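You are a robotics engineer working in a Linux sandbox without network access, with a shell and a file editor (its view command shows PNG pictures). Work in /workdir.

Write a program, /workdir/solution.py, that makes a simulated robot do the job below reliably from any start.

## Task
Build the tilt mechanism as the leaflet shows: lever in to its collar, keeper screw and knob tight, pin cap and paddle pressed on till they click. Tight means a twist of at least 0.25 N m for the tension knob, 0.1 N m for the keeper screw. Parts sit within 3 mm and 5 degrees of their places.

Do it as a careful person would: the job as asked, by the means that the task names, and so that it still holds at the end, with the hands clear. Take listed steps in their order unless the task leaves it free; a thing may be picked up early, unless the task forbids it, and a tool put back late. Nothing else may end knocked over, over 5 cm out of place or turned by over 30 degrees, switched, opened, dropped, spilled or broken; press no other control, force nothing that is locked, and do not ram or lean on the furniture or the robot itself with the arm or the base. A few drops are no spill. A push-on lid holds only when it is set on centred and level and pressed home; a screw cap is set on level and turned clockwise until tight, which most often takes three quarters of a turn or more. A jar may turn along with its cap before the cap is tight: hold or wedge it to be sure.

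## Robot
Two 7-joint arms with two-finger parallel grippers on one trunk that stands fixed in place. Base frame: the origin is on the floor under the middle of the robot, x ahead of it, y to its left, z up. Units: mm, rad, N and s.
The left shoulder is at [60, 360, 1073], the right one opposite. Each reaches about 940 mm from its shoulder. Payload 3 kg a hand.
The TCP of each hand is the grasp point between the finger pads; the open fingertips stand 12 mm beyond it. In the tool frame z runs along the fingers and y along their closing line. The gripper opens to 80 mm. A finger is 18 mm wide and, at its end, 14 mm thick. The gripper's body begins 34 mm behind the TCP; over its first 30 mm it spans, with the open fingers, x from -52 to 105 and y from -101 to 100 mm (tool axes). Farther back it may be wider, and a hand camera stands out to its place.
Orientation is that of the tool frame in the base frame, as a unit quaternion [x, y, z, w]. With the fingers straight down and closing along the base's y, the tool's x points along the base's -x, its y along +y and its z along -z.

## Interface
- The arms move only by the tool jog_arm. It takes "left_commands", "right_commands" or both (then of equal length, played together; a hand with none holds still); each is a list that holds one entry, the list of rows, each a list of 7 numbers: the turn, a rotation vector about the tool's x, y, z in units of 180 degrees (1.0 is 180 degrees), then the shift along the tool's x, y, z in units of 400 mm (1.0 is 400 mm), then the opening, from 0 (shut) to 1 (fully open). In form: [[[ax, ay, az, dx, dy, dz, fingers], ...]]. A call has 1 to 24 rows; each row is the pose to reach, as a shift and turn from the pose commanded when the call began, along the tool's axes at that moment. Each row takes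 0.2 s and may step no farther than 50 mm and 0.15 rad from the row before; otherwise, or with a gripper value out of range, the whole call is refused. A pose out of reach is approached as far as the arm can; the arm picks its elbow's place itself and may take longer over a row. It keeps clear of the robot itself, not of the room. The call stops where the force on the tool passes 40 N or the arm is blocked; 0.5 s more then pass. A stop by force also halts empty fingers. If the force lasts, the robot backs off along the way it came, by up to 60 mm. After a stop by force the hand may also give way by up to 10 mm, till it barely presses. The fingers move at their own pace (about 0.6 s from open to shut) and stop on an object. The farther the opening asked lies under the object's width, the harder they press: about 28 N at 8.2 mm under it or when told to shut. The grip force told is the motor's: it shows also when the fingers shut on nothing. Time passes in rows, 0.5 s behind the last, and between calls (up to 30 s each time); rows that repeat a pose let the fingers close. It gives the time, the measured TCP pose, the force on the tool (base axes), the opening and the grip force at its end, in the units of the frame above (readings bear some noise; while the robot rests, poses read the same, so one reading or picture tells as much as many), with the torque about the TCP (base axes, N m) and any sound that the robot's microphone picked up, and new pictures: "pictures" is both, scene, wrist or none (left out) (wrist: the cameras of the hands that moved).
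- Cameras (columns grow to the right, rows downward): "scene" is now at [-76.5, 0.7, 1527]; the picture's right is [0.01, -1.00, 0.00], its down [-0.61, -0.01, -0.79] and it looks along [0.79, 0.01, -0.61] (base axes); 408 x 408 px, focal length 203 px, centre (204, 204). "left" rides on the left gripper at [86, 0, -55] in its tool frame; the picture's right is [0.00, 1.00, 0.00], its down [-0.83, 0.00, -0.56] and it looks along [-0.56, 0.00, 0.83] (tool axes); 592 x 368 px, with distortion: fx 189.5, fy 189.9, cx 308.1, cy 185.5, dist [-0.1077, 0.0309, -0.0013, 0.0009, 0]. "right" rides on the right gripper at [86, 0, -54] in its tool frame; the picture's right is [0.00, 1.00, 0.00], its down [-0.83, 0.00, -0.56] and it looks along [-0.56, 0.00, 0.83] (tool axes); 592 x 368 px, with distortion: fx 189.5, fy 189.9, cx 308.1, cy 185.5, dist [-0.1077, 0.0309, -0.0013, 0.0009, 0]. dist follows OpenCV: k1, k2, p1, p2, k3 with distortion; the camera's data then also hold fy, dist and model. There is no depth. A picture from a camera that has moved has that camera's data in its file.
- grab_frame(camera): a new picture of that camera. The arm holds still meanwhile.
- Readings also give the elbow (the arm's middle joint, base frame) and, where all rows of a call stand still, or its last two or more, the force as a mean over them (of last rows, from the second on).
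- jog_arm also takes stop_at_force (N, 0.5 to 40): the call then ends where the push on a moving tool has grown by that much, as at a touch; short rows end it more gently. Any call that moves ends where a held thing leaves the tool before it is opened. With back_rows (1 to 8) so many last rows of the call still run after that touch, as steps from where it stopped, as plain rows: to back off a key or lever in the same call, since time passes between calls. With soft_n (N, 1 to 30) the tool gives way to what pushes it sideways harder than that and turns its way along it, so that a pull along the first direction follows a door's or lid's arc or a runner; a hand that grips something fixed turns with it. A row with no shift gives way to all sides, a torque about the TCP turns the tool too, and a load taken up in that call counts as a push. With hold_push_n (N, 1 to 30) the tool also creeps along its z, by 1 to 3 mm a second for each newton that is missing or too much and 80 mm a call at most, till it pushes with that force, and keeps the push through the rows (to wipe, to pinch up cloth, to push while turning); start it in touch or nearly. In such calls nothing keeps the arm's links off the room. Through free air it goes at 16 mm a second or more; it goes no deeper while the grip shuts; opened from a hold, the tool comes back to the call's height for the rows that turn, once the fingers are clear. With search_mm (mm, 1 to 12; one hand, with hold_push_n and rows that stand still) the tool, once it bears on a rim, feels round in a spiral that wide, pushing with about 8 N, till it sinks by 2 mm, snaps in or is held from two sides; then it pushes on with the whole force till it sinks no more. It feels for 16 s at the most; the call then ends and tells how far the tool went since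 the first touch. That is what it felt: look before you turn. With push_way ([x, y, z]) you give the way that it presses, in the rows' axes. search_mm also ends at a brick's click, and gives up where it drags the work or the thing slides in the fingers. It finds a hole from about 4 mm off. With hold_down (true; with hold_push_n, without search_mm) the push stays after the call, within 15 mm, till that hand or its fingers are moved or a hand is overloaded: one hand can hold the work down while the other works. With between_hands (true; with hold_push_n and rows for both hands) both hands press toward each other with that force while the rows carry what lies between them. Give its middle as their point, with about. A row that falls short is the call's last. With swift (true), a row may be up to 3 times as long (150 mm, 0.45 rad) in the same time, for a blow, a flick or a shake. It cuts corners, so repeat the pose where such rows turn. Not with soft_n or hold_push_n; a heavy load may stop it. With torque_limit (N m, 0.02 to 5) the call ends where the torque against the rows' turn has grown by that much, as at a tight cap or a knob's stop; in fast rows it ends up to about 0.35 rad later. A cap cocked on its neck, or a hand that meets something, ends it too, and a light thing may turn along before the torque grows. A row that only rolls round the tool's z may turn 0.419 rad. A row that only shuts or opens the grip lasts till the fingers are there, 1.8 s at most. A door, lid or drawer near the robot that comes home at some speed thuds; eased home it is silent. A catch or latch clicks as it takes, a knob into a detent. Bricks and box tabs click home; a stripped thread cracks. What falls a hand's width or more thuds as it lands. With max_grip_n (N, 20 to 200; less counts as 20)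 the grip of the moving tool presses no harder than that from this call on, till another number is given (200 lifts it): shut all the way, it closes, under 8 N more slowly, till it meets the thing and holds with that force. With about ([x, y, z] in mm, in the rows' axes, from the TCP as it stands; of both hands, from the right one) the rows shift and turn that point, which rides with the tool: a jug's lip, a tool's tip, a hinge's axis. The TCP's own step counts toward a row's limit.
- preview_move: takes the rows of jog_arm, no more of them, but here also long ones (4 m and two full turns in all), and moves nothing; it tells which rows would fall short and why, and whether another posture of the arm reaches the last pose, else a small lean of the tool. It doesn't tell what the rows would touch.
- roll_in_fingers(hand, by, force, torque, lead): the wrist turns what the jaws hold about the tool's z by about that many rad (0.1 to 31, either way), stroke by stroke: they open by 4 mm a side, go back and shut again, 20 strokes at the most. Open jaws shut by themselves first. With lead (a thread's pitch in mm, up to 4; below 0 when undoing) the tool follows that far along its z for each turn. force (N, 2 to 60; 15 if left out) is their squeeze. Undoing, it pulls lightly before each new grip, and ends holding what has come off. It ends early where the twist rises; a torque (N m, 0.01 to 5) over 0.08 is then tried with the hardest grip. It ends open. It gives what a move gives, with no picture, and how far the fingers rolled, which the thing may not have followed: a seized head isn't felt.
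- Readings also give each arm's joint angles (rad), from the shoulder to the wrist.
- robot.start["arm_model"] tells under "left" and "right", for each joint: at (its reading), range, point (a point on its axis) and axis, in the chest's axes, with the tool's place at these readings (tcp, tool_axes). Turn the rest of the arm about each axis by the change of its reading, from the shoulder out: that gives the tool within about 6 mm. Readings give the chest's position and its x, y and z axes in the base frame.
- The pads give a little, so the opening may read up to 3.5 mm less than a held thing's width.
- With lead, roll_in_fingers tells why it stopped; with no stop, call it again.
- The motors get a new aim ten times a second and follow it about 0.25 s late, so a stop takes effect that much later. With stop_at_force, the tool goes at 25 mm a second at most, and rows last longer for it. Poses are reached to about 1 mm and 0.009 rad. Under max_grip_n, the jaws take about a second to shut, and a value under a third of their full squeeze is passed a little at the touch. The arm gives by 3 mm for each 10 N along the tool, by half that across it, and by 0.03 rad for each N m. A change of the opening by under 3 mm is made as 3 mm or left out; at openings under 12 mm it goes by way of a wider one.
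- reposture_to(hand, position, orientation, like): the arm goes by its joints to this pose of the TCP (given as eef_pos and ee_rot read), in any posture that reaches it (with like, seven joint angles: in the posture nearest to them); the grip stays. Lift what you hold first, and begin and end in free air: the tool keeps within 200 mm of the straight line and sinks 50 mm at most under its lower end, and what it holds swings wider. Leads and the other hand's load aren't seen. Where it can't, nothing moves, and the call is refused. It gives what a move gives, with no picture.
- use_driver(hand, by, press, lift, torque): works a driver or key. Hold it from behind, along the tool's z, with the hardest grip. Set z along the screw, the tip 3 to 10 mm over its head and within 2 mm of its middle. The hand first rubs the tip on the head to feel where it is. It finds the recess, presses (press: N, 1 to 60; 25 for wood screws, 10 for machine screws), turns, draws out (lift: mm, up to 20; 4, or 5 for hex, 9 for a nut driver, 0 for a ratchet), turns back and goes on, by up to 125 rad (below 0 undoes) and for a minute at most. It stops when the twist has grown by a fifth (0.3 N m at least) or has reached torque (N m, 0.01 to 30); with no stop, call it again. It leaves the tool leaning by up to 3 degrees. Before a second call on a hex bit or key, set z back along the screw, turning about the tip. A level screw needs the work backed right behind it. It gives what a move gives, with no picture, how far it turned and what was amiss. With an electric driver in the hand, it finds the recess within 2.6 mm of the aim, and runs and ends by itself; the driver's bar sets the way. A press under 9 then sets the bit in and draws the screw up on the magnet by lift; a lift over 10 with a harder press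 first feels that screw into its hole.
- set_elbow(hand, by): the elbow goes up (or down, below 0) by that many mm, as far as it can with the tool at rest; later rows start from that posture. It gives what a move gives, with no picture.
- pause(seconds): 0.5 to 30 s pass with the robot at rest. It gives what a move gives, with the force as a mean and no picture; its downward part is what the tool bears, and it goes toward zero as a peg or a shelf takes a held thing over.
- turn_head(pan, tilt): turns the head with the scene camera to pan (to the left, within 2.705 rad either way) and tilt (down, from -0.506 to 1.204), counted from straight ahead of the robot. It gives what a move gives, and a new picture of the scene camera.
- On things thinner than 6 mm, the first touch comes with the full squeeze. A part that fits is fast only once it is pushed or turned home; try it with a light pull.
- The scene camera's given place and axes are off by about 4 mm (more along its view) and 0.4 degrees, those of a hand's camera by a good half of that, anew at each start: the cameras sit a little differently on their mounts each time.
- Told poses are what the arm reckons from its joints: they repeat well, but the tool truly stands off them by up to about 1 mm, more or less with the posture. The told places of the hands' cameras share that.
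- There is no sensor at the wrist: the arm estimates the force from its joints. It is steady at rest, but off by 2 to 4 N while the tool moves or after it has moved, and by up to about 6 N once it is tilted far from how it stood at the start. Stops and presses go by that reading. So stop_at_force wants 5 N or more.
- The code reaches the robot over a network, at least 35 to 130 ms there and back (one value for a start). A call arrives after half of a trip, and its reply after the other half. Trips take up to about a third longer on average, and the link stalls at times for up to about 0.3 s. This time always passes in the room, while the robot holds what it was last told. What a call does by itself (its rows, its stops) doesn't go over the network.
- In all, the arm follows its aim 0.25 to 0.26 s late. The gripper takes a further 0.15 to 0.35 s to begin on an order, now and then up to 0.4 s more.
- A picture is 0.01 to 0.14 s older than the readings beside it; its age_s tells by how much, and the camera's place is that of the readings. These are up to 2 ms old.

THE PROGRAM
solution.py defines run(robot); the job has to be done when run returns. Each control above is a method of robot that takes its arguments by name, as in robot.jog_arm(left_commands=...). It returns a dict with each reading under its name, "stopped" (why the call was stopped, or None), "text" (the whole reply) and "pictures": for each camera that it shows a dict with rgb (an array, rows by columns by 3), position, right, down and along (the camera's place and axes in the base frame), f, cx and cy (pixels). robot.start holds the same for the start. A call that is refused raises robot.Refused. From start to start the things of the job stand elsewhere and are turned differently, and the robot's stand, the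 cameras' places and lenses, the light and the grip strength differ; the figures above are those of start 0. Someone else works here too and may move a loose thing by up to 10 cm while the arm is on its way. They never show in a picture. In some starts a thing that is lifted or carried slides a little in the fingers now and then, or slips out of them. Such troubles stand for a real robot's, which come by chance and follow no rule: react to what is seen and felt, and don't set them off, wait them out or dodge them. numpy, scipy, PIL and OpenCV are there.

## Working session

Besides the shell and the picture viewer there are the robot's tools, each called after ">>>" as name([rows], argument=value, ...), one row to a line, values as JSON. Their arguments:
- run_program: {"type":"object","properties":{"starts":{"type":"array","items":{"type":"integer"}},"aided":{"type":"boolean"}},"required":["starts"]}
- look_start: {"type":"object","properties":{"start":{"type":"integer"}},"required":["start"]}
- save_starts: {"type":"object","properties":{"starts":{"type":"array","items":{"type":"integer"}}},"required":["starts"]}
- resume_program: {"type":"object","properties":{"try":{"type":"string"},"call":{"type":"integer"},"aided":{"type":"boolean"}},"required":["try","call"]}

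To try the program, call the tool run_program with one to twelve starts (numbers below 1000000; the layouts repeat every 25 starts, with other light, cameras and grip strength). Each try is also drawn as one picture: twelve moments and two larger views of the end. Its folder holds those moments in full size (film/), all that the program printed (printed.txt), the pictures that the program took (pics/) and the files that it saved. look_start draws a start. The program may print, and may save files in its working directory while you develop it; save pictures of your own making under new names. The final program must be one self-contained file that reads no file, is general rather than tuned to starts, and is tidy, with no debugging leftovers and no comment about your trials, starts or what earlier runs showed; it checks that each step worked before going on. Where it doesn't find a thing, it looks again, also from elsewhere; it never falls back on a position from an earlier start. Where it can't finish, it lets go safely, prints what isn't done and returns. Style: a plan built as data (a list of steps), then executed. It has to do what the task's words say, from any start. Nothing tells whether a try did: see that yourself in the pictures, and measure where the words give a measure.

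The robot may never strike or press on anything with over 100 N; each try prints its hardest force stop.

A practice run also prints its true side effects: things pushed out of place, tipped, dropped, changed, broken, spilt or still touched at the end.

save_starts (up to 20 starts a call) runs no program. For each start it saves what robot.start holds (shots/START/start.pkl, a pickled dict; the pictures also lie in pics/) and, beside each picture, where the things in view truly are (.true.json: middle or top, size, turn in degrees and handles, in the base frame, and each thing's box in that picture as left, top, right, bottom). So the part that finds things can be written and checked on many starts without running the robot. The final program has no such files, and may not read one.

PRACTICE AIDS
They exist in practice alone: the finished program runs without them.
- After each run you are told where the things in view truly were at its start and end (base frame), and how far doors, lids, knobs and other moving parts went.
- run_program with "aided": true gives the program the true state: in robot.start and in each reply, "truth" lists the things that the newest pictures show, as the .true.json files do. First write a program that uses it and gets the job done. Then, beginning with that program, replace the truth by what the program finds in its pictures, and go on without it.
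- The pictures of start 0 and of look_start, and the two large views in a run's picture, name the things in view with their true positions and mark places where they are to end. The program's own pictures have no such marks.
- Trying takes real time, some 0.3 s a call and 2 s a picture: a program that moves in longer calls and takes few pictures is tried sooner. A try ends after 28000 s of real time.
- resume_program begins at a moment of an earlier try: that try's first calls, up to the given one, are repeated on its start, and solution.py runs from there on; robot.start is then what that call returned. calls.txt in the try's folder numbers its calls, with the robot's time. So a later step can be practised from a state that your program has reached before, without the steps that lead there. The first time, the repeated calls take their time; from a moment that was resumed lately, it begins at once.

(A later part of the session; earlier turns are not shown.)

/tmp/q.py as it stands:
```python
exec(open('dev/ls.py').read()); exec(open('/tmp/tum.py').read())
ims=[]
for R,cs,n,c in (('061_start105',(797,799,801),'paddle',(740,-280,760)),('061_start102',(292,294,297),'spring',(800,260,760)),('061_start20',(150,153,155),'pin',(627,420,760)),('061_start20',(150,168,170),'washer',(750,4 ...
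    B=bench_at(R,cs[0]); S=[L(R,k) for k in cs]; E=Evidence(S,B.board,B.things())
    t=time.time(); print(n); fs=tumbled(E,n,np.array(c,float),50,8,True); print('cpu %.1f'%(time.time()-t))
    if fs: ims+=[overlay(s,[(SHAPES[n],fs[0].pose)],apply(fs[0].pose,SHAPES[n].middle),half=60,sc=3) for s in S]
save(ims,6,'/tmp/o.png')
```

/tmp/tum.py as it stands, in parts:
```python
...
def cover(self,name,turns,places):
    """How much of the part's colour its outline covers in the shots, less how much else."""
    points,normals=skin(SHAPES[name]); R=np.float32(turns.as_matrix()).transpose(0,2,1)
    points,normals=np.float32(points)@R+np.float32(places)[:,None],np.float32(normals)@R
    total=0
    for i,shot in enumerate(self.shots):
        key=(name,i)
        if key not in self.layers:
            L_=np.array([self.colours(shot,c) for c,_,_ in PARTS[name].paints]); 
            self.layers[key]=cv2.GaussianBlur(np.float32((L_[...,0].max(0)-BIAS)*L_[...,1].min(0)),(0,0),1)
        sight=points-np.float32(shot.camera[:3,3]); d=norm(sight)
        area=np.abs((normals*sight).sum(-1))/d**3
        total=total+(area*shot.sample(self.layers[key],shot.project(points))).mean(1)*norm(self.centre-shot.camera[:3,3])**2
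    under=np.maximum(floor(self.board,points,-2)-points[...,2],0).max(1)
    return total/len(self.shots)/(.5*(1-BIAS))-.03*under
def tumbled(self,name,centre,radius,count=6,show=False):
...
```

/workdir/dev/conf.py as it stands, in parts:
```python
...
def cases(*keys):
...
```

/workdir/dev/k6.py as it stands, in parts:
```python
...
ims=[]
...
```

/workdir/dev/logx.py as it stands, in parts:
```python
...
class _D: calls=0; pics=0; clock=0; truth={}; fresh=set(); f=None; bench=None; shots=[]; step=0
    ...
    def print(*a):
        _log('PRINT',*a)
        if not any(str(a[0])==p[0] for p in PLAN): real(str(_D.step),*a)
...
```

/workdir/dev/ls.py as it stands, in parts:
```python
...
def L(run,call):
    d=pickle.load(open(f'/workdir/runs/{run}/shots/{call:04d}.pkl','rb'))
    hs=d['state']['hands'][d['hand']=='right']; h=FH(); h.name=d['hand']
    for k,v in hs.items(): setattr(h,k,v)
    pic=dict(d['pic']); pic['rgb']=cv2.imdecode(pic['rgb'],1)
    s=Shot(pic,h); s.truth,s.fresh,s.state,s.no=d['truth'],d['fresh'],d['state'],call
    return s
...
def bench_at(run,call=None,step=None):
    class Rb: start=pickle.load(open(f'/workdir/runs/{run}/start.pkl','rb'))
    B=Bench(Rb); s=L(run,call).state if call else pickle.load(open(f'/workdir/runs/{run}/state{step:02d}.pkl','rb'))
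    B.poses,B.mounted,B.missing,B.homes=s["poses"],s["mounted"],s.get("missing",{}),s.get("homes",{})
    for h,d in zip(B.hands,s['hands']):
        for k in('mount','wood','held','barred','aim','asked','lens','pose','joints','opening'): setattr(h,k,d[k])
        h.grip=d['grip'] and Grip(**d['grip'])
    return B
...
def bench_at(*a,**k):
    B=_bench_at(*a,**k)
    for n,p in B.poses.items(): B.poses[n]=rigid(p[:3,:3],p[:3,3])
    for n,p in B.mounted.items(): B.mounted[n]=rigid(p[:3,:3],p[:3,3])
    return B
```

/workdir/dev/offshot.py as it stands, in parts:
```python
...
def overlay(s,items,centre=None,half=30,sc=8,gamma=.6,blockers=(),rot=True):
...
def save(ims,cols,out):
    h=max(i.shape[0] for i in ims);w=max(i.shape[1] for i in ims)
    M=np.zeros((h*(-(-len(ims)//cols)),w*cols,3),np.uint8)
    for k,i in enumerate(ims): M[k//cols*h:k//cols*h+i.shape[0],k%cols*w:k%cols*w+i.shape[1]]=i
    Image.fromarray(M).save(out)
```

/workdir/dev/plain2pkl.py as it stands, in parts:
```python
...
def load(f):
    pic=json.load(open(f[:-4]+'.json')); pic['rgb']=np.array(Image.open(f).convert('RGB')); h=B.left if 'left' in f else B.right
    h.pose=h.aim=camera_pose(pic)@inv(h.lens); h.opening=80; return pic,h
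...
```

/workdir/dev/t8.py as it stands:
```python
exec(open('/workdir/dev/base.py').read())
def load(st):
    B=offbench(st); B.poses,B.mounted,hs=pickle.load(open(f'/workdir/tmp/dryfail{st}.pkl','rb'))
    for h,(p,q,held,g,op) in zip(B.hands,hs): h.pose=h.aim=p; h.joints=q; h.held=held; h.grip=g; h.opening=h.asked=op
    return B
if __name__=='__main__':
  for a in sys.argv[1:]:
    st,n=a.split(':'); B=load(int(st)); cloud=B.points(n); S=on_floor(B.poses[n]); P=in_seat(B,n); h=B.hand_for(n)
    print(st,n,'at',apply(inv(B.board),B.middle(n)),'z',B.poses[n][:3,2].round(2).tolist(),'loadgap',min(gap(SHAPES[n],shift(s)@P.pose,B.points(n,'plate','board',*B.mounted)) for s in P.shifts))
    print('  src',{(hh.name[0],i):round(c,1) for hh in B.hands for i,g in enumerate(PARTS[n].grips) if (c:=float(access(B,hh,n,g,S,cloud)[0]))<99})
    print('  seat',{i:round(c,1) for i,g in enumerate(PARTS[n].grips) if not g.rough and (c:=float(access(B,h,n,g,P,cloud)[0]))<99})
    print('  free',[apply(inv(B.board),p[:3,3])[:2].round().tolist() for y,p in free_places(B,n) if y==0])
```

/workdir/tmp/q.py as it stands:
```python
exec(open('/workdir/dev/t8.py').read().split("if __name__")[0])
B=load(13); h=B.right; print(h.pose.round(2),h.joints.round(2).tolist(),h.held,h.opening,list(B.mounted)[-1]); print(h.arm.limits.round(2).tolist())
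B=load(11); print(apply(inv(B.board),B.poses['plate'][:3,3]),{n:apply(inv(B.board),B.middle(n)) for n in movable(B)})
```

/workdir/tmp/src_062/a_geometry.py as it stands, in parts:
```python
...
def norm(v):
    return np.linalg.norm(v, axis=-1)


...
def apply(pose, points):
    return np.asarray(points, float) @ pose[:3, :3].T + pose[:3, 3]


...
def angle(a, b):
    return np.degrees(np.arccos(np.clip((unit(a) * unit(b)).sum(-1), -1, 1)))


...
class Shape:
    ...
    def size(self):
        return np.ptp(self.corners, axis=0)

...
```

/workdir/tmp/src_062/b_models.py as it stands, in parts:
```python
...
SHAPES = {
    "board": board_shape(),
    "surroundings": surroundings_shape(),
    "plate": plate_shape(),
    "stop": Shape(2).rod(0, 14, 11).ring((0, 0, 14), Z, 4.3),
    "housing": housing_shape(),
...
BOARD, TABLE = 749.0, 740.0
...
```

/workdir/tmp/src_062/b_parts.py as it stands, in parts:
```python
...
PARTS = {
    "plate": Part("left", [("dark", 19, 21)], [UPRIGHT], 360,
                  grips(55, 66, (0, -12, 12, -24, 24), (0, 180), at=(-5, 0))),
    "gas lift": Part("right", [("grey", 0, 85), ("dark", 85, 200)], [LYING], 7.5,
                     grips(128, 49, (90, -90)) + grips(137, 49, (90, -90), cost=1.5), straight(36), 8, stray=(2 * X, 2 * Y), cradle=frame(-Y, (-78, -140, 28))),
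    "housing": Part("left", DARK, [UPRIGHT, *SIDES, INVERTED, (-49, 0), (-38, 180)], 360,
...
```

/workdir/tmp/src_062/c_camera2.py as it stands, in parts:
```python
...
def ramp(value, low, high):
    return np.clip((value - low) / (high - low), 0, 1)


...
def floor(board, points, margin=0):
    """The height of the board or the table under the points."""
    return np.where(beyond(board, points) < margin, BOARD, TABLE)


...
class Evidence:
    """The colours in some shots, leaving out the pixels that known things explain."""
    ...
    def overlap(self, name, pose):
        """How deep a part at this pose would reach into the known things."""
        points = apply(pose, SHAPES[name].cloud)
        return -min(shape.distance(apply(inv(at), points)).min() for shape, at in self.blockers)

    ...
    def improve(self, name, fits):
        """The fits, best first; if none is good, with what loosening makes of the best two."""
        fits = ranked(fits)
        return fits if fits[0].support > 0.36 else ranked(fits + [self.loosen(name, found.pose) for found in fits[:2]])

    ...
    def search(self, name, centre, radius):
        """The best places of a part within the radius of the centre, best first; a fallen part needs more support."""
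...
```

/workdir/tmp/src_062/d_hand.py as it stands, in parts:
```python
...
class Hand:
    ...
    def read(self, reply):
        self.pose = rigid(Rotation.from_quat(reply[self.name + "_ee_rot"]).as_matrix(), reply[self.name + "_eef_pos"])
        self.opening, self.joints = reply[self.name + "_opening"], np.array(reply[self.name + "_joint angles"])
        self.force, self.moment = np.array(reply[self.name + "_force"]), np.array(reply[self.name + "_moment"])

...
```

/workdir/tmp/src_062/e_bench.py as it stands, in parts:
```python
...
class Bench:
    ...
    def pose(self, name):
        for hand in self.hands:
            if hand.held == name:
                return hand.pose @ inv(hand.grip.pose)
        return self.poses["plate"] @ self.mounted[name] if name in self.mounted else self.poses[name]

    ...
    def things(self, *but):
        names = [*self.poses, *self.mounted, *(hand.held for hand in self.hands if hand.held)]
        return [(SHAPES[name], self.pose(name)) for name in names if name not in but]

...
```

View /tmp/o.png

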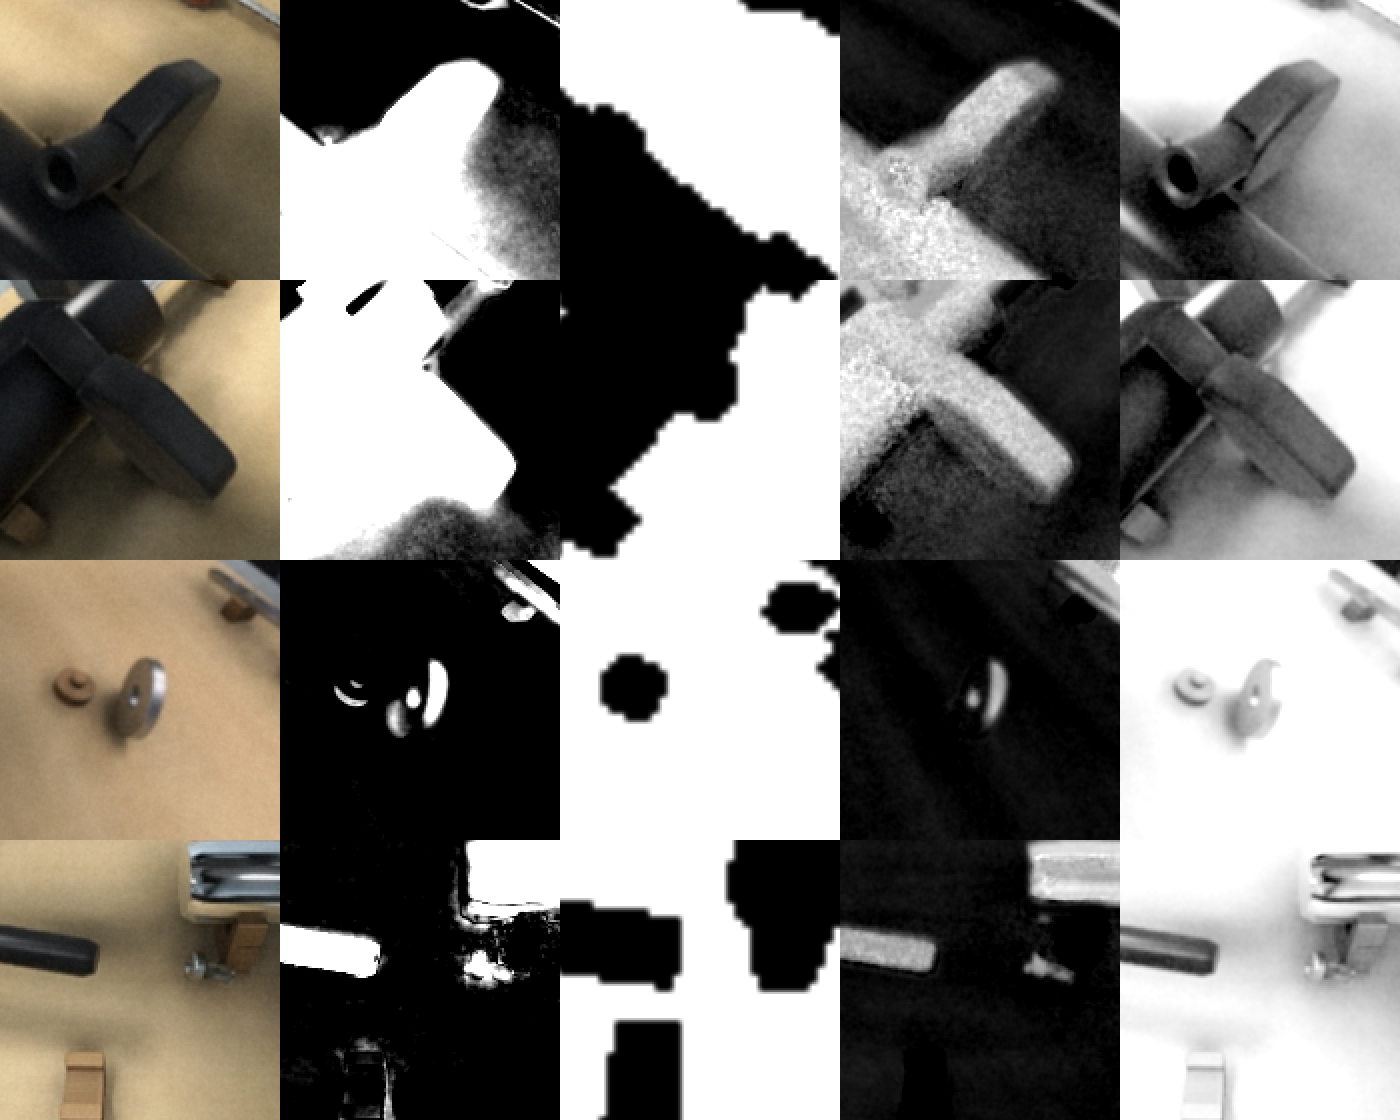

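```bash
cd /workdir; export OMP_NUM_THREADS=1; python3 - <<'E'
s=open('/tmp/tum.py').read()
s=s.replace('''            self.layers[key]=cv2.GaussianBlur(np.float32((L_[...,0].max(0)-BIAS)*L_[...,1].min(0)),(0,0),1)''','''            r,g,b=np.moveaxis(np.log((shot.smooth+10)/(shot.hand.wood+10)),2,0); like=L_[...,0].max(0)
            sure=np.max([l[...,0]*(ramp(b-r,.14,.3) if c in('grey','dark','speck') else 1) for l,(c,_,_) in zip(L_,PARTS[name].paints)],0)
            self.layers[key]=cv2.GaussianBlur(np.float32((sure*.9+like*(BIAS+.1)-BIAS)*L_[...,1].min(0)),(0,0),1)''').replace('/(.5*(1-BIAS))','/.5')
open('/tmp/tum.py','w').write(s)
E
python3 /tmp/q.py
```

```text
paddle
  cover 0.43 [ 729.8 -283.1  788.8] [ 70  -8 -71] -> 0.42 sup 0.17 [ 728.9 -283.7  789.9] [ 74  -6 -67] under 3.3 overlap -3.6
  cover 0.39 [ 734.9 -279.9  790.3] [-94   6  34] -> 0.39 sup 0.15 [ 733.9 -279.4  791.7] [-94   6  35] under 22.4 overlap 13.3
  cover 0.39 [ 735.1 -281.9  787.6] [-85  -9  52] -> 0.39 sup 0.07 [ 734.2 -281.5  787.7] [-84 -10  54] under 11.7 overlap 11.2
  cover 0.38 [ 733.4 -284.4  785.7] [-93 -11  34] -> 0.37 sup 0.07 [ 733.6 -284.3  786.1] [-92 -12  36] under 16.2 overlap 15.7
  cover 0.38 [ 731.4 -278.   788.4] [-97  24   4] -> 0.37 sup 0.10 [ 731.4 -278.2  787.8] [-98  20   5] under 19.1 overlap 17.0
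  cover 0.38 [ 724.2 -277.3  769. ] [ 92 -19  34] -> 0.36 sup 0.17 [ 725.  -277.1  771.2] [ 92 -18  36] under 1.4 overlap 13.1
  cover 0.37 [ 727.2 -282.9  781.2] [-100   -2   -6] -> 0.36 sup 0.08 [ 728.8 -284.   780.8] [-100   -5   -2] under 8.7 overlap 20.7
  cover 0.37 [ 724.9 -285.5  771.4] [99 -1 13] -> 0.35 sup 0.10 [ 725.3 -286.8  770.9] [99 -3 13] under 2.7 overlap 21.3
cpu 1.0
spring
  cover 0.66 [803.  268.8 770.9] [-18 -98 -13] -> 0.64 sup 0.29 [803.7 269.6 769. ] [-15 -98 -13] under 0.8 overlap -19.0
  cover 0.66 [803.6 270.  769. ] [ 9 99 -5] -> 0.57 sup 0.29 [804.8 270.5 765.5] [12 99 -5] under -1.5 overlap -21.1
  cover 0.65 [803.8 271.3 768.2] [ -5 -99  10] -> 0.60 sup 0.27 [804.7 271.2 767. ] [-12 -99  10] under -0.9 overlap -21.1
cpu 0.8
pin
  cover 0.48 [627.4 408.1 766.7] [16 97 17] -> 0.46 sup 0.36 [627.8 407.4 765.1] [13 98 18] under 4.8 overlap 5.1
  cover 0.42 [627.4 409.6 767.8] [-14 -96 -24] -> 0.30 sup 0.23 [629.3 407.1 766.9] [-13 -96 -24] under -0.9 overlap 4.0
cpu 0.7
washer
  cover 0.05 [736.8 442.5 769.7] [-71  69 -12] -> 0.02 sup 0.35 [736.7 442.8 767.1] [-84  54   0] under 1.1 overlap -11.4
  cover 0.05 [736.2 442.2 769.7] [ 76 -63  12] -> -0.00 sup 0.42 [737.5 443.6 767.1] [ 86 -52  -1] under 1.3 overlap -11.3
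  cover 0.04 [736.3 444.4 770.2] [-78  62  12] -> 0.00 sup 0.43 [737.1 444.1 766.9] [-86  50   4] under 1.0 overlap -11.7
cpu 0.7
```

```bash
cd /workdir; export OMP_NUM_THREADS=1; cat > dev/evconf.py <<'E'
exec(open('/workdir/dev/ls.py').read()); exec(open('/tmp/tum.py').read())
part=int(sys.argv[1]); C=pickle.load(open('tmp/conf.pkl','rb')); seen=set(); cases=[]
for c in C:
    key=(c['run'],c['name'],tuple(c['truth']['centre']) if c['truth'] else tuple((c['centre']//25).astype(int)))
    if key in seen or c['name']=='screw' or c['name']=='screwdriver' and len(cases)%3: continue
    seen.add(key); cases.append(c)
out=[]
for c in cases[part::2]:
    n=c['name']; B=bench_at(c['run'],c['calls'][0]); B.poses.pop(n,None); B.mounted.pop(n,None); S=[L(c['run'],k) for k in c['calls'][:3]]
    E=Evidence(S,B.board,B.things()); rad=20+.6*SHAPES[n].size.max(); centre=c['centre']*(1,1,0)+BOARD*Z
    new=tumbled(E,n,centre,rad,5)
    old=E.search(n,centre,rad)[:6]; old=old+([f for f in E.improve(n,old)[:2] if all(f is not g for g in old)] if old[0].support>.08 else [])
    rows=[]
    for kind,fs in(('old',old),('new',new)):
        for f in fs:
            cs=apply(f.pose,SHAPES[n].corners)
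            rows.append(dict(kind=kind,pose=f.pose,sup=f.support,cover=float(cover(E,n,Rotation.from_matrix(f.pose[None,:3,:3]),apply(f.pose,SHAPES[n].middle)[None])[0]),under=(cs[:,2]-floor(B.board,cs,-2)).min(),ov=E.overlap(n,f.pose),cover0=getattr(f,'cover0',None),start=getattr(f,'start',None)))
    out.append((c,rows)); pickle.dump(out,open(f'tmp/conf_res{part}.pkl','wb'))
print(len(out))
E
(time python3 dev/evconf.py 0) > /tmp/a.txt 2>&1 & (time python3 dev/evconf.py 1) > /tmp/b.txt 2>&1; wait; cat /tmp/a.txt /tmp/b.txt
```

```text
165

real	9m18.016s
user	9m10.204s
sys	0m3.413s
164

real	9m31.446s
user	9m23.032s
sys	0m3.442s
```

```bash
cd /workdir; export OMP_NUM_THREADS=1; cat > /tmp/q3.py <<'E'
exec(open('/workdir/dev/base.py').read())
D=sum([pickle.load(open(f'tmp/conf_res{p}.pkl','rb')) for p in (0,1)],[])
def err(c,r):
    n=c['name']; t=c['truth']
    if not t: return 999,0
    e=apply(r['pose'],SHAPES[n].middle)-t['centre']
    if n=='screwdriver': e[2]+=5
    a=angle(r['pose'][:3,2],Z); tt=t.get('tilt',0)
    da=abs(a-tt) if n in('housing','keeper','knob') else min(abs(a-tt),abs(180-a-tt)) if n!='screwdriver' else 0
    return norm(e),da
good=lambda e:e[0]<5.5 and e[1]<16
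k=0
for c,rows in D:
    if not c['truth']: continue
    old=max([r for r in rows if r['kind']=='old'],key=lambda r:r['sup']); new=[r for r in rows if r['kind']=='new']
    nb=max(new,key=lambda r:r['sup']+.5*r['cover'])
    if good(err(c,old)) and old['sup']>.21: k+=1; continue
    f=lambda r:'s%2d c%2d e%.0f/%.0f u%.0f o%.0f'%(100*r['sup'],100*r['cover'],*err(c,r),r['under'],r['ov'])
    g=[r for r in new if good(err(c,r))]
    print(c['run'][:3]+'/'+c['run'][9:],c['calls'][0],c['name'],len(c['calls']),'z%d t%d'%(c['truth']['centre'][2],c['truth'].get('tilt',0)),'| old',f(old),'| new',f(nb),'OK' if good(err(c,nb)) else '| had '+f(g[0]) if g else '')
print(k,'old good')
E
python3 /tmp/q3.py
```

```text
033/18 230 sleeve 2 z764 t16 | old s20 c46 e6/8 u-7 o-11 | new s16 c81 e5/63 u1 o-11 
033/3 204 cap 2 z791 t90 | old s39 c68 e12/59 u21 o1 | new s53 c134 e2/2 u35 o3 OK
033/4 282 pin 2 z755 t93 | old s26 c16 e6/1 u3 o5 | new s36 c55 e1/0 u-0 o-1 OK
038/27 351 lever 3 z807 t112 | old s 3 c-18 e150/20 u-0 o3 | new s35 c11 e2/0 u12 o3 OK
038/29 326 sleeve 3 z818 t22 | old s 3 c10 e54/22 u-0 o-59 | new s11 c57 e19/65 u34 o-74 
038/29 403 sleeve 2 z812 t0 | old s22 c50 e29/90 u20 o-77 | new s15 c88 e7/75 u29 o-71 
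038/29 468 sleeve 2 z807 t1 | old s 5 c22 e49/1 u0 o-33 | new s10 c84 e5/76 u33 o-40 
038/29 563 sleeve 3 z825 t23 | old s 3 c 9 e60/23 u0 o-79 | new s14 c54 e18/4 u45 o-65 
038/33 330 knob 2 z770 t0 | old s 7 c80 e10/90 u0 o-32 | new s23 c101 e6/172 u2 o-30 
048/59 331 lever 3 z762 t95 | old s26 c17 e109/3 u-0 o3 | new s73 c47 e1/0 u1 o-0 OK
058/61 429 lever 2 z757 t92 | old s 7 c25 e104/0 u-0 o-52 | new s 0 c79 e143/27 u35 o-69 
059/66 426 lever 3 z763 t90 | old s57 c31 e7/0 u5 o6 | new s71 c30 e1/0 u5 o5 OK
059/67 134 housing 3 z795 t18 | old s14 c91 e55/122 u-2 o-7 | new s11 c127 e8/3 u4 o-5 
059/69 390 washer 3 z751 t0 | old s 4 c46 e13/0 u0 o-14 | new s51 c142 e2/1 u0 o-5 OK
059/69 523 lever 2 z765 t89 | old s52 c43 e13/1 u6 o4 | new s68 c48 e4/0 u8 o5 OK
059/78 407 sleeve 3 z765 t22 | old s25 c31 e12/62 u1 o15 | new s30 c49 e1/1 u0 o7 OK
059/79 529 lever 2 z765 t89 | old s54 c32 e14/1 u6 o5 | new s82 c35 e1/1 u5 o5 OK
059/81 332 spring 3 z766 t90 | old s18 c60 e5/1 u-0 o-55 | new s27 c70 e2/2 u-2 o-54 OK
059/81 541 sleeve 3 z763 t90 | old s 7 c45 e10/90 u-0 o-33 | new s 8 c64 e8/76 u1 o-32 
063/100 111 housing 3 z787 t0 | old s27 c118 e6/0 u-1 o-5 | new s 4 c165 e58/118 u40 o-38 
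063/108 186 stop 3 z756 t0 | old s21 c75 e3/20 u-1 o-36 | new s24 c83 e4/88 u-1 o-36 
063/108 339 housing 3 z787 t0 | old s17 c83 e2/0 u-0 o-12 | new s17 c89 e15/13 u5 o-15 
063/108 458 housing 3 z787 t0 | old s17 c76 e4/2 u1 o-7 | new s 7 c82 e61/139 u13 o-24 
063/108 568 housing 3 z787 t0 | old s18 c73 e2/0 u-1 o-11 | new s 8 c79 e18/21 u-3 o-11 
063/112 272 sleeve 3 z764 t15 | old s19 c77 e5/8 u-6 o-35 | new s26 c89 e2/4 u-4 o-34 OK
033/13 253 cap 2 z791 t90 | old s28 c38 e19/65 u15 o3 | new s65 c134 e2/1 u35 o3 OK
033/14 499 knob 2 z770 t0 | old s 6 c99 e9/90 u0 o-49 | new s24 c116 e3/179 u3 o-48 
038/29 309 sleeve 2 z807 t1 | old s 6 c24 e48/1 u0 o-33 | new s18 c88 e2/83 u34 o-40 
038/29 386 sleeve 2 z806 t1 | old s 5 c41 e39/1 u-0 o-47 | new s23 c83 e2/89 u33 o-44 
038/29 485 sleeve 3 z823 t23 | old s 3 c11 e59/23 u0 o-80 | new s12 c54 e19/0 u41 o-67 
038/29 603 sleeve 3 z822 t2 | old s 6 c41 e57/2 u-0 o-8 | new s23 c66 e28/38 u23 o-13 
038/34 255 sleeve 2 z765 t22 | old s20 c55 e6/0 u-0 o-30 | new s19 c78 e9/17 u1 o-26 
048/37 310 knob 2 z761 t0 | old s 6 c84 e17/0 u0 o-59 | new s14 c93 e23/22 u-0 o-59 
048/52 485 screwdriver 3 z764 t65 | old s31 c61 e6/0 u5 o-4 | new s42 c70 e7/0 u4 o-5 
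059/66 775 keeper 2 z813 t42 | old s 2 c-4 e40/42 u18 o2 | new s10 c 0 e32/4 u3 o14 
059/67 407 sleeve 3 z771 t90 | old s13 c82 e1/84 u1 o1 | new s56 c84 e1/0 u-1 o1 OK
059/69 468 lever 3 z764 t89 | old s49 c35 e16/1 u6 o5 | new s68 c43 e3/1 u6 o5 OK
059/79 476 lever 3 z765 t89 | old s59 c31 e13/0 u6 o4 | new s84 c34 e1/1 u6 o4 OK
059/80 368 spring 3 z766 t90 | old s20 c16 e9/90 u-0 o-32 | new s25 c20 e4/7 u-2 o-24 OK
059/82 518 lever 3 z757 t92 | old s45 c22 e15/0 u-1 o3 | new s63 c23 e1/0 u-1 o3 OK
063/108 403 housing 3 z787 t0 | old s15 c52 e61/179 u16 o-18 | new s 7 c77 e9/121 u14 o-10 
063/108 513 housing 3 z787 t0 | old s16 c77 e3/5 u-2 o-7 | new s15 c84 e16/14 u-3 o-10 
063/108 712 housing 3 z787 t0 | old s20 c76 e2/0 u0 o-11 | new s 8 c88 e69/137 u17 o-25 
213 old good
```

```bash
cd /workdir; export OMP_NUM_THREADS=1; cat > /tmp/q4.py <<'E'
exec(open('/tmp/q3.py').read().split('k=0')[0])
D=[(c,r) for c,r in D if not (c['run'] in('038_start29','063_start108'))]
f=lambda c,r:r['kind']+' s%2d c%2d e%.0f/%.0f u%.0f o%.0f'%(100*r['sup'],100*r['cover'],*err(c,r),r['under'],r['ov'])
def pickb(rows,lam,w,pen):
    def m(r):
        ok=r['under']>-3 and r['ov']<8 and min(r['under'],-r['ov'])<3.5
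        return (r['sup']*(w if r['kind']=='new' else 1)+lam*r['cover'])*(1 if ok or r['kind']=='old' else pen)
    return max(rows,key=m),max(map(m,rows))
for lam in (0,.15,.3,.5,.8):
    print(lam,[ [sum(not good(err(c,pickb(rows,lam,w,pen)[0])) for c,rows in D if c['truth']) for pen in (.3,.7)] for w in (.7,.85,1)])
for c,rows in D:
    b,m=pickb(rows,.3,.85,.5)
    if c['truth'] and (not good(err(c,b)) or b['sup']<.23):
        g=[r for r in rows if good(err(c,r))]
        print(c['run'][:3]+'/'+c['run'][9:],c['calls'][0],c['name'],len(c['calls']),'z%d t%d'%(c['truth']['centre'][2],c['truth'].get('tilt',0)),f(c,b),'GOOD' if good(err(c,b)) else '| had '+f(c,max(g,key=lambda r:r['sup'])) if g else '')
print('negatives')
for c,rows in D:
    b,m=pickb(rows,.3,.85,.5)
    if not c['truth'] and (b['sup']>.15 or m>.35): print(c['run'][:3]+'/'+c['run'][9:],c['calls'][0],c['name'],len(c['calls']),c['ok'],f(c,b),apply(b['pose'],SHAPES[c['name']].middle).round())
print(sum(not c['truth'] for c,_ in D))
E
python3 /tmp/q4.py
```

```text
0 [[19, 19], [12, 12], [13, 13]]
0.15 [[17, 17], [12, 12], [14, 14]]
0.3 [[16, 16], [15, 15], [16, 16]]
0.5 [[19, 19], [17, 17], [19, 19]]
0.8 [[20, 20], [18, 18], [19, 19]]
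033/18 230 sleeve 2 z764 t16 new s16 c81 e5/63 u1 o-11 
038/33 330 knob 2 z770 t0 new s23 c101 e6/172 u2 o-30 
048/37 252 sleeve 2 z764 t16 new s16 c106 e7/18 u1 o-33 | had old s21 c69 e5/8 u-6 o-35
058/61 429 lever 2 z757 t92 old s 7 c25 e104/0 u-0 o-52 
059/67 134 housing 3 z795 t18 new s10 c125 e10/26 u-1 o-6 
059/81 541 sleeve 3 z763 t90 new s 8 c64 e8/76 u1 o-32 
060/87 229 sleeve 2 z764 t16 new s15 c104 e5/18 u0 o-33 | had old s21 c71 e5/10 u-6 o-34
063/100 111 housing 3 z787 t0 old s27 c118 e6/0 u-1 o-5 | had old s14 c71 e1/0 u-0 o-12
063/112 272 sleeve 3 z764 t15 old s19 c77 e5/8 u-6 o-35 GOOD
033/14 499 knob 2 z770 t0 new s24 c116 e3/179 u3 o-48 
033/15 270 cap 2 z778 t90 new s40 c130 e1/20 u19 o1 | had new s40 c129 e2/14 u19 o1
038/27 553 screwdriver 2 z762 t79 new s59 c78 e8/0 u2 o-37 | had old s49 c54 e3/0 u0 o-34
038/34 255 sleeve 2 z765 t22 new s19 c78 e9/17 u1 o-26 
048/37 310 knob 2 z761 t0 new s14 c93 e23/22 u-0 o-59 
048/52 485 screwdriver 3 z764 t65 old s31 c61 e6/0 u5 o-4 | had old s24 c51 e4/0 u0 o0
059/66 775 keeper 2 z813 t42 new s10 c 0 e32/4 u3 o14 
059/67 343 sleeve 3 z764 t15 old s22 c55 e5/10 u-7 o-0 GOOD
059/79 407 knob 3 z763 t7 old s22 c114 e1/2 u-1 o-1 GOOD
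negatives
033/14 307 spring 2 False old s40 c62 e999/0 u-2 o-64 [810. 241. 767.]
033/15 185 cap 2 False new s22 c49 e999/0 u6 o-16 [ 658. -361.  766.]
033/4 303 pin 2 True old s20 c 3 e999/0 u-4 o-7 [623. 554. 749.]
033/8 209 pin 2 False new s22 c45 e999/0 u62 o-9 [776. 575. 831.]
033/8 258 pin 2 True old s19 c-7 e999/0 u-5 o-45 [ 668. -354.  749.]
038/28 115 knob 2 False new s28 c50 e999/0 u-3 o-23 [699. 382. 775.]
048/42 288 washer 3 True new s64 c123 e999/0 u0 o-66 [767. 208. 752.]
048/53 75 stop 2 False new s39 c62 e999/0 u-3 o-27 [871. 302. 759.]
058/50 154 cap 2 False new s18 c14 e999/0 u-1 o-20 [ 840. -383.  758.]
058/64 78 stop 2 False new s15 c 9 e999/0 u6 o-66 [811. 207. 768.]
059/65 434 knob 3 False new s28 c116 e999/0 u2 o-41 [760. 506. 770.]
059/66 851 keeper 3 True new s23 c47 e999/0 u3 o-14 [890. 464. 760.]
059/67 366 sleeve 2 False new s22 c45 e999/0 u-1 o1 [684. 414. 775.]
059/67 428 sleeve 3 True old s40 c41 e999/0 u-0 o-3 [680. 411. 767.]
059/69 219 cap 3 True new s61 c77 e999/0 u-2 o-13 [ 803. -296.  756.]
059/75 353 sleeve 2 True new s43 c85 e999/0 u-1 o-61 [669. 528. 759.]
059/75 825 keeper 3 False new s22 c 9 e999/0 u35 o5 [822. 474. 807.]
059/80 350 spring 3 True new s31 c16 e999/0 u-2 o-24 [920. 227. 767.]
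059/81 181 pin 3 True new s48 c55 e999/0 u0 o-28 [705. 246. 756.]
059/82 82 stop 2 False new s69 c105 e999/0 u-1 o-24 [869. 152. 756.]
063/109 218 spring 3 True new s54 c98 e999/0 u1 o-43 [800. 310. 769.]
033/10 277 cap 2 False new s51 c130 e999/0 u18 o0 [681. -17. 776.]
033/12 327 cap 2 False new s39 c134 e999/0 u19 o-1 [670.  29. 776.]
033/14 401 washer 2 False new s49 c60 e999/0 u-1 o-0 [766. 310. 756.]
033/4 296 pin 2 True old s27 c18 e999/0 u-4 o-2 [628. 553. 748.]
033/8 249 pin 2 True old s34 c32 e999/0 u-6 o-45 [ 671. -354.  749.]
033/8 267 pin 2 True old s35 c27 e999/0 u-3 o-16 [ 742. -354.  749.]
048/54 322 knob 2 False new s22 c77 e999/0 u-0 o-15 [649. 538. 777.]
059/66 799 keeper 3 False old s15 c-6 e999/0 u14 o-33 [ 555. -290.  781.]
059/69 81 stop 3 True new s67 c71 e999/0 u-0 o-11 [656. 470. 760.]
059/69 122 stop 2 True old s62 c92 e999/0 u0 o-78 [619. 639. 747.]
059/75 83 stop 2 False new s82 c112 e999/0 u-0 o-39 [799. 201. 756.]
059/75 601 keeper 3 False old s15 c-2 e999/0 u3 o-99 [ 867. -466.  771.]
059/76 362 washer 3 True new s32 c39 e999/0 u1 o-2 [756. 433. 762.]
059/78 281 cap 2 False new s82 c93 e999/0 u-1 o-30 [ 757. -363.  756.]
059/79 45 stop 2 False new s71 c70 e999/0 u0 o-6 [674. 245. 756.]
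059/80 529 knob 3 False new s14 c129 e999/0 u0 o-45 [694. 471. 771.]
059/81 321 spring 3 False new s22 c56 e999/0 u-1 o-51 [843. 346. 766.]
059/81 562 sleeve 3 True old s34 c88 e999/0 u-1 o-39 [739. 601. 758.]
71
```

```bash
cd /workdir; export OMP_NUM_THREADS=1; cat > /tmp/q5.py <<'E'
exec(open('dev/ls.py').read()); exec(open('/tmp/q3.py').read().split('k=0')[0].split('\n',1)[1])
want=[tuple(a.split(':')) for a in sys.argv[1:]]; ims=[]
for R,k in want:
  for c,rows in D:
    if c['run']==R and c['calls'][0]==int(k):
        n=c['name']; o=max([r for r in rows if r['kind']=='old'],key=lambda r:r['sup']); w=max([r for r in rows if r['kind']=='new'],key=lambda r:r['sup']+.3*r['cover'])
        print(R,c['truth'])
        for s in [L(R,k) for k in c['calls'][:2]]:
            ims.append(overlay(s,[(SHAPES[n],o['pose']),(SHAPES[n],w['pose'])],c['truth']['centre'],half=50,sc=4))
save(ims,4,'/tmp/o.png')
E
python3 /tmp/q5.py 048_start37:252 063_start112:272 059_start81:541 038_start33:330 048_start37:310 059_start67:134 | cut -c1-200
```

```text
048_start37 {'name': 'spring sleeve', 'centre': [569.0, 282.0, 764.0], 'size': [46.0, 46.0, 37.0], 'yaw': 70.0, 'tilt': 16, 'foot_top_z': [738.0, 790.0]}
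063_start112 {'name': 'spring sleeve', 'centre': [569.0, 282.0, 764.0], 'size': [46.0, 46.0, 37.0], 'yaw': 70.0, 'tilt': 15, 'foot_top_z': [738.0, 789.0]}
059_start81 {'name': 'spring sleeve', 'centre': [602.0, 596.0, 763.0], 'size': [46.0, 46.0, 37.0], 'yaw': 162.0, 'tilt': 90, 'foot_top_z': [732.0, 795.0]}
038_start33 {'name': 'tension knob', 'centre': [727.0, 486.0, 770.0], 'size': [54.0, 54.0, 42.0], 'yaw': 33.0, 'tilt': 0, 'foot_top_z': [749.0, 791.0]}
048_start37 {'name': 'tension knob', 'centre': [750.0, 622.0, 761.0], 'size': [54.0, 54.0, 42.0], 'yaw': 18.0, 'tilt': 0, 'foot_top_z': [740.0, 782.0]}
059_start67 {'name': 'rocker housing', 'centre': [702.0, 190.0, 795.0], 'size': [58.0, 150.0, 77.0], 'yaw': -92.0, 'tilt': 18, 'foot_top_z': [749.0, 840.0]}
```

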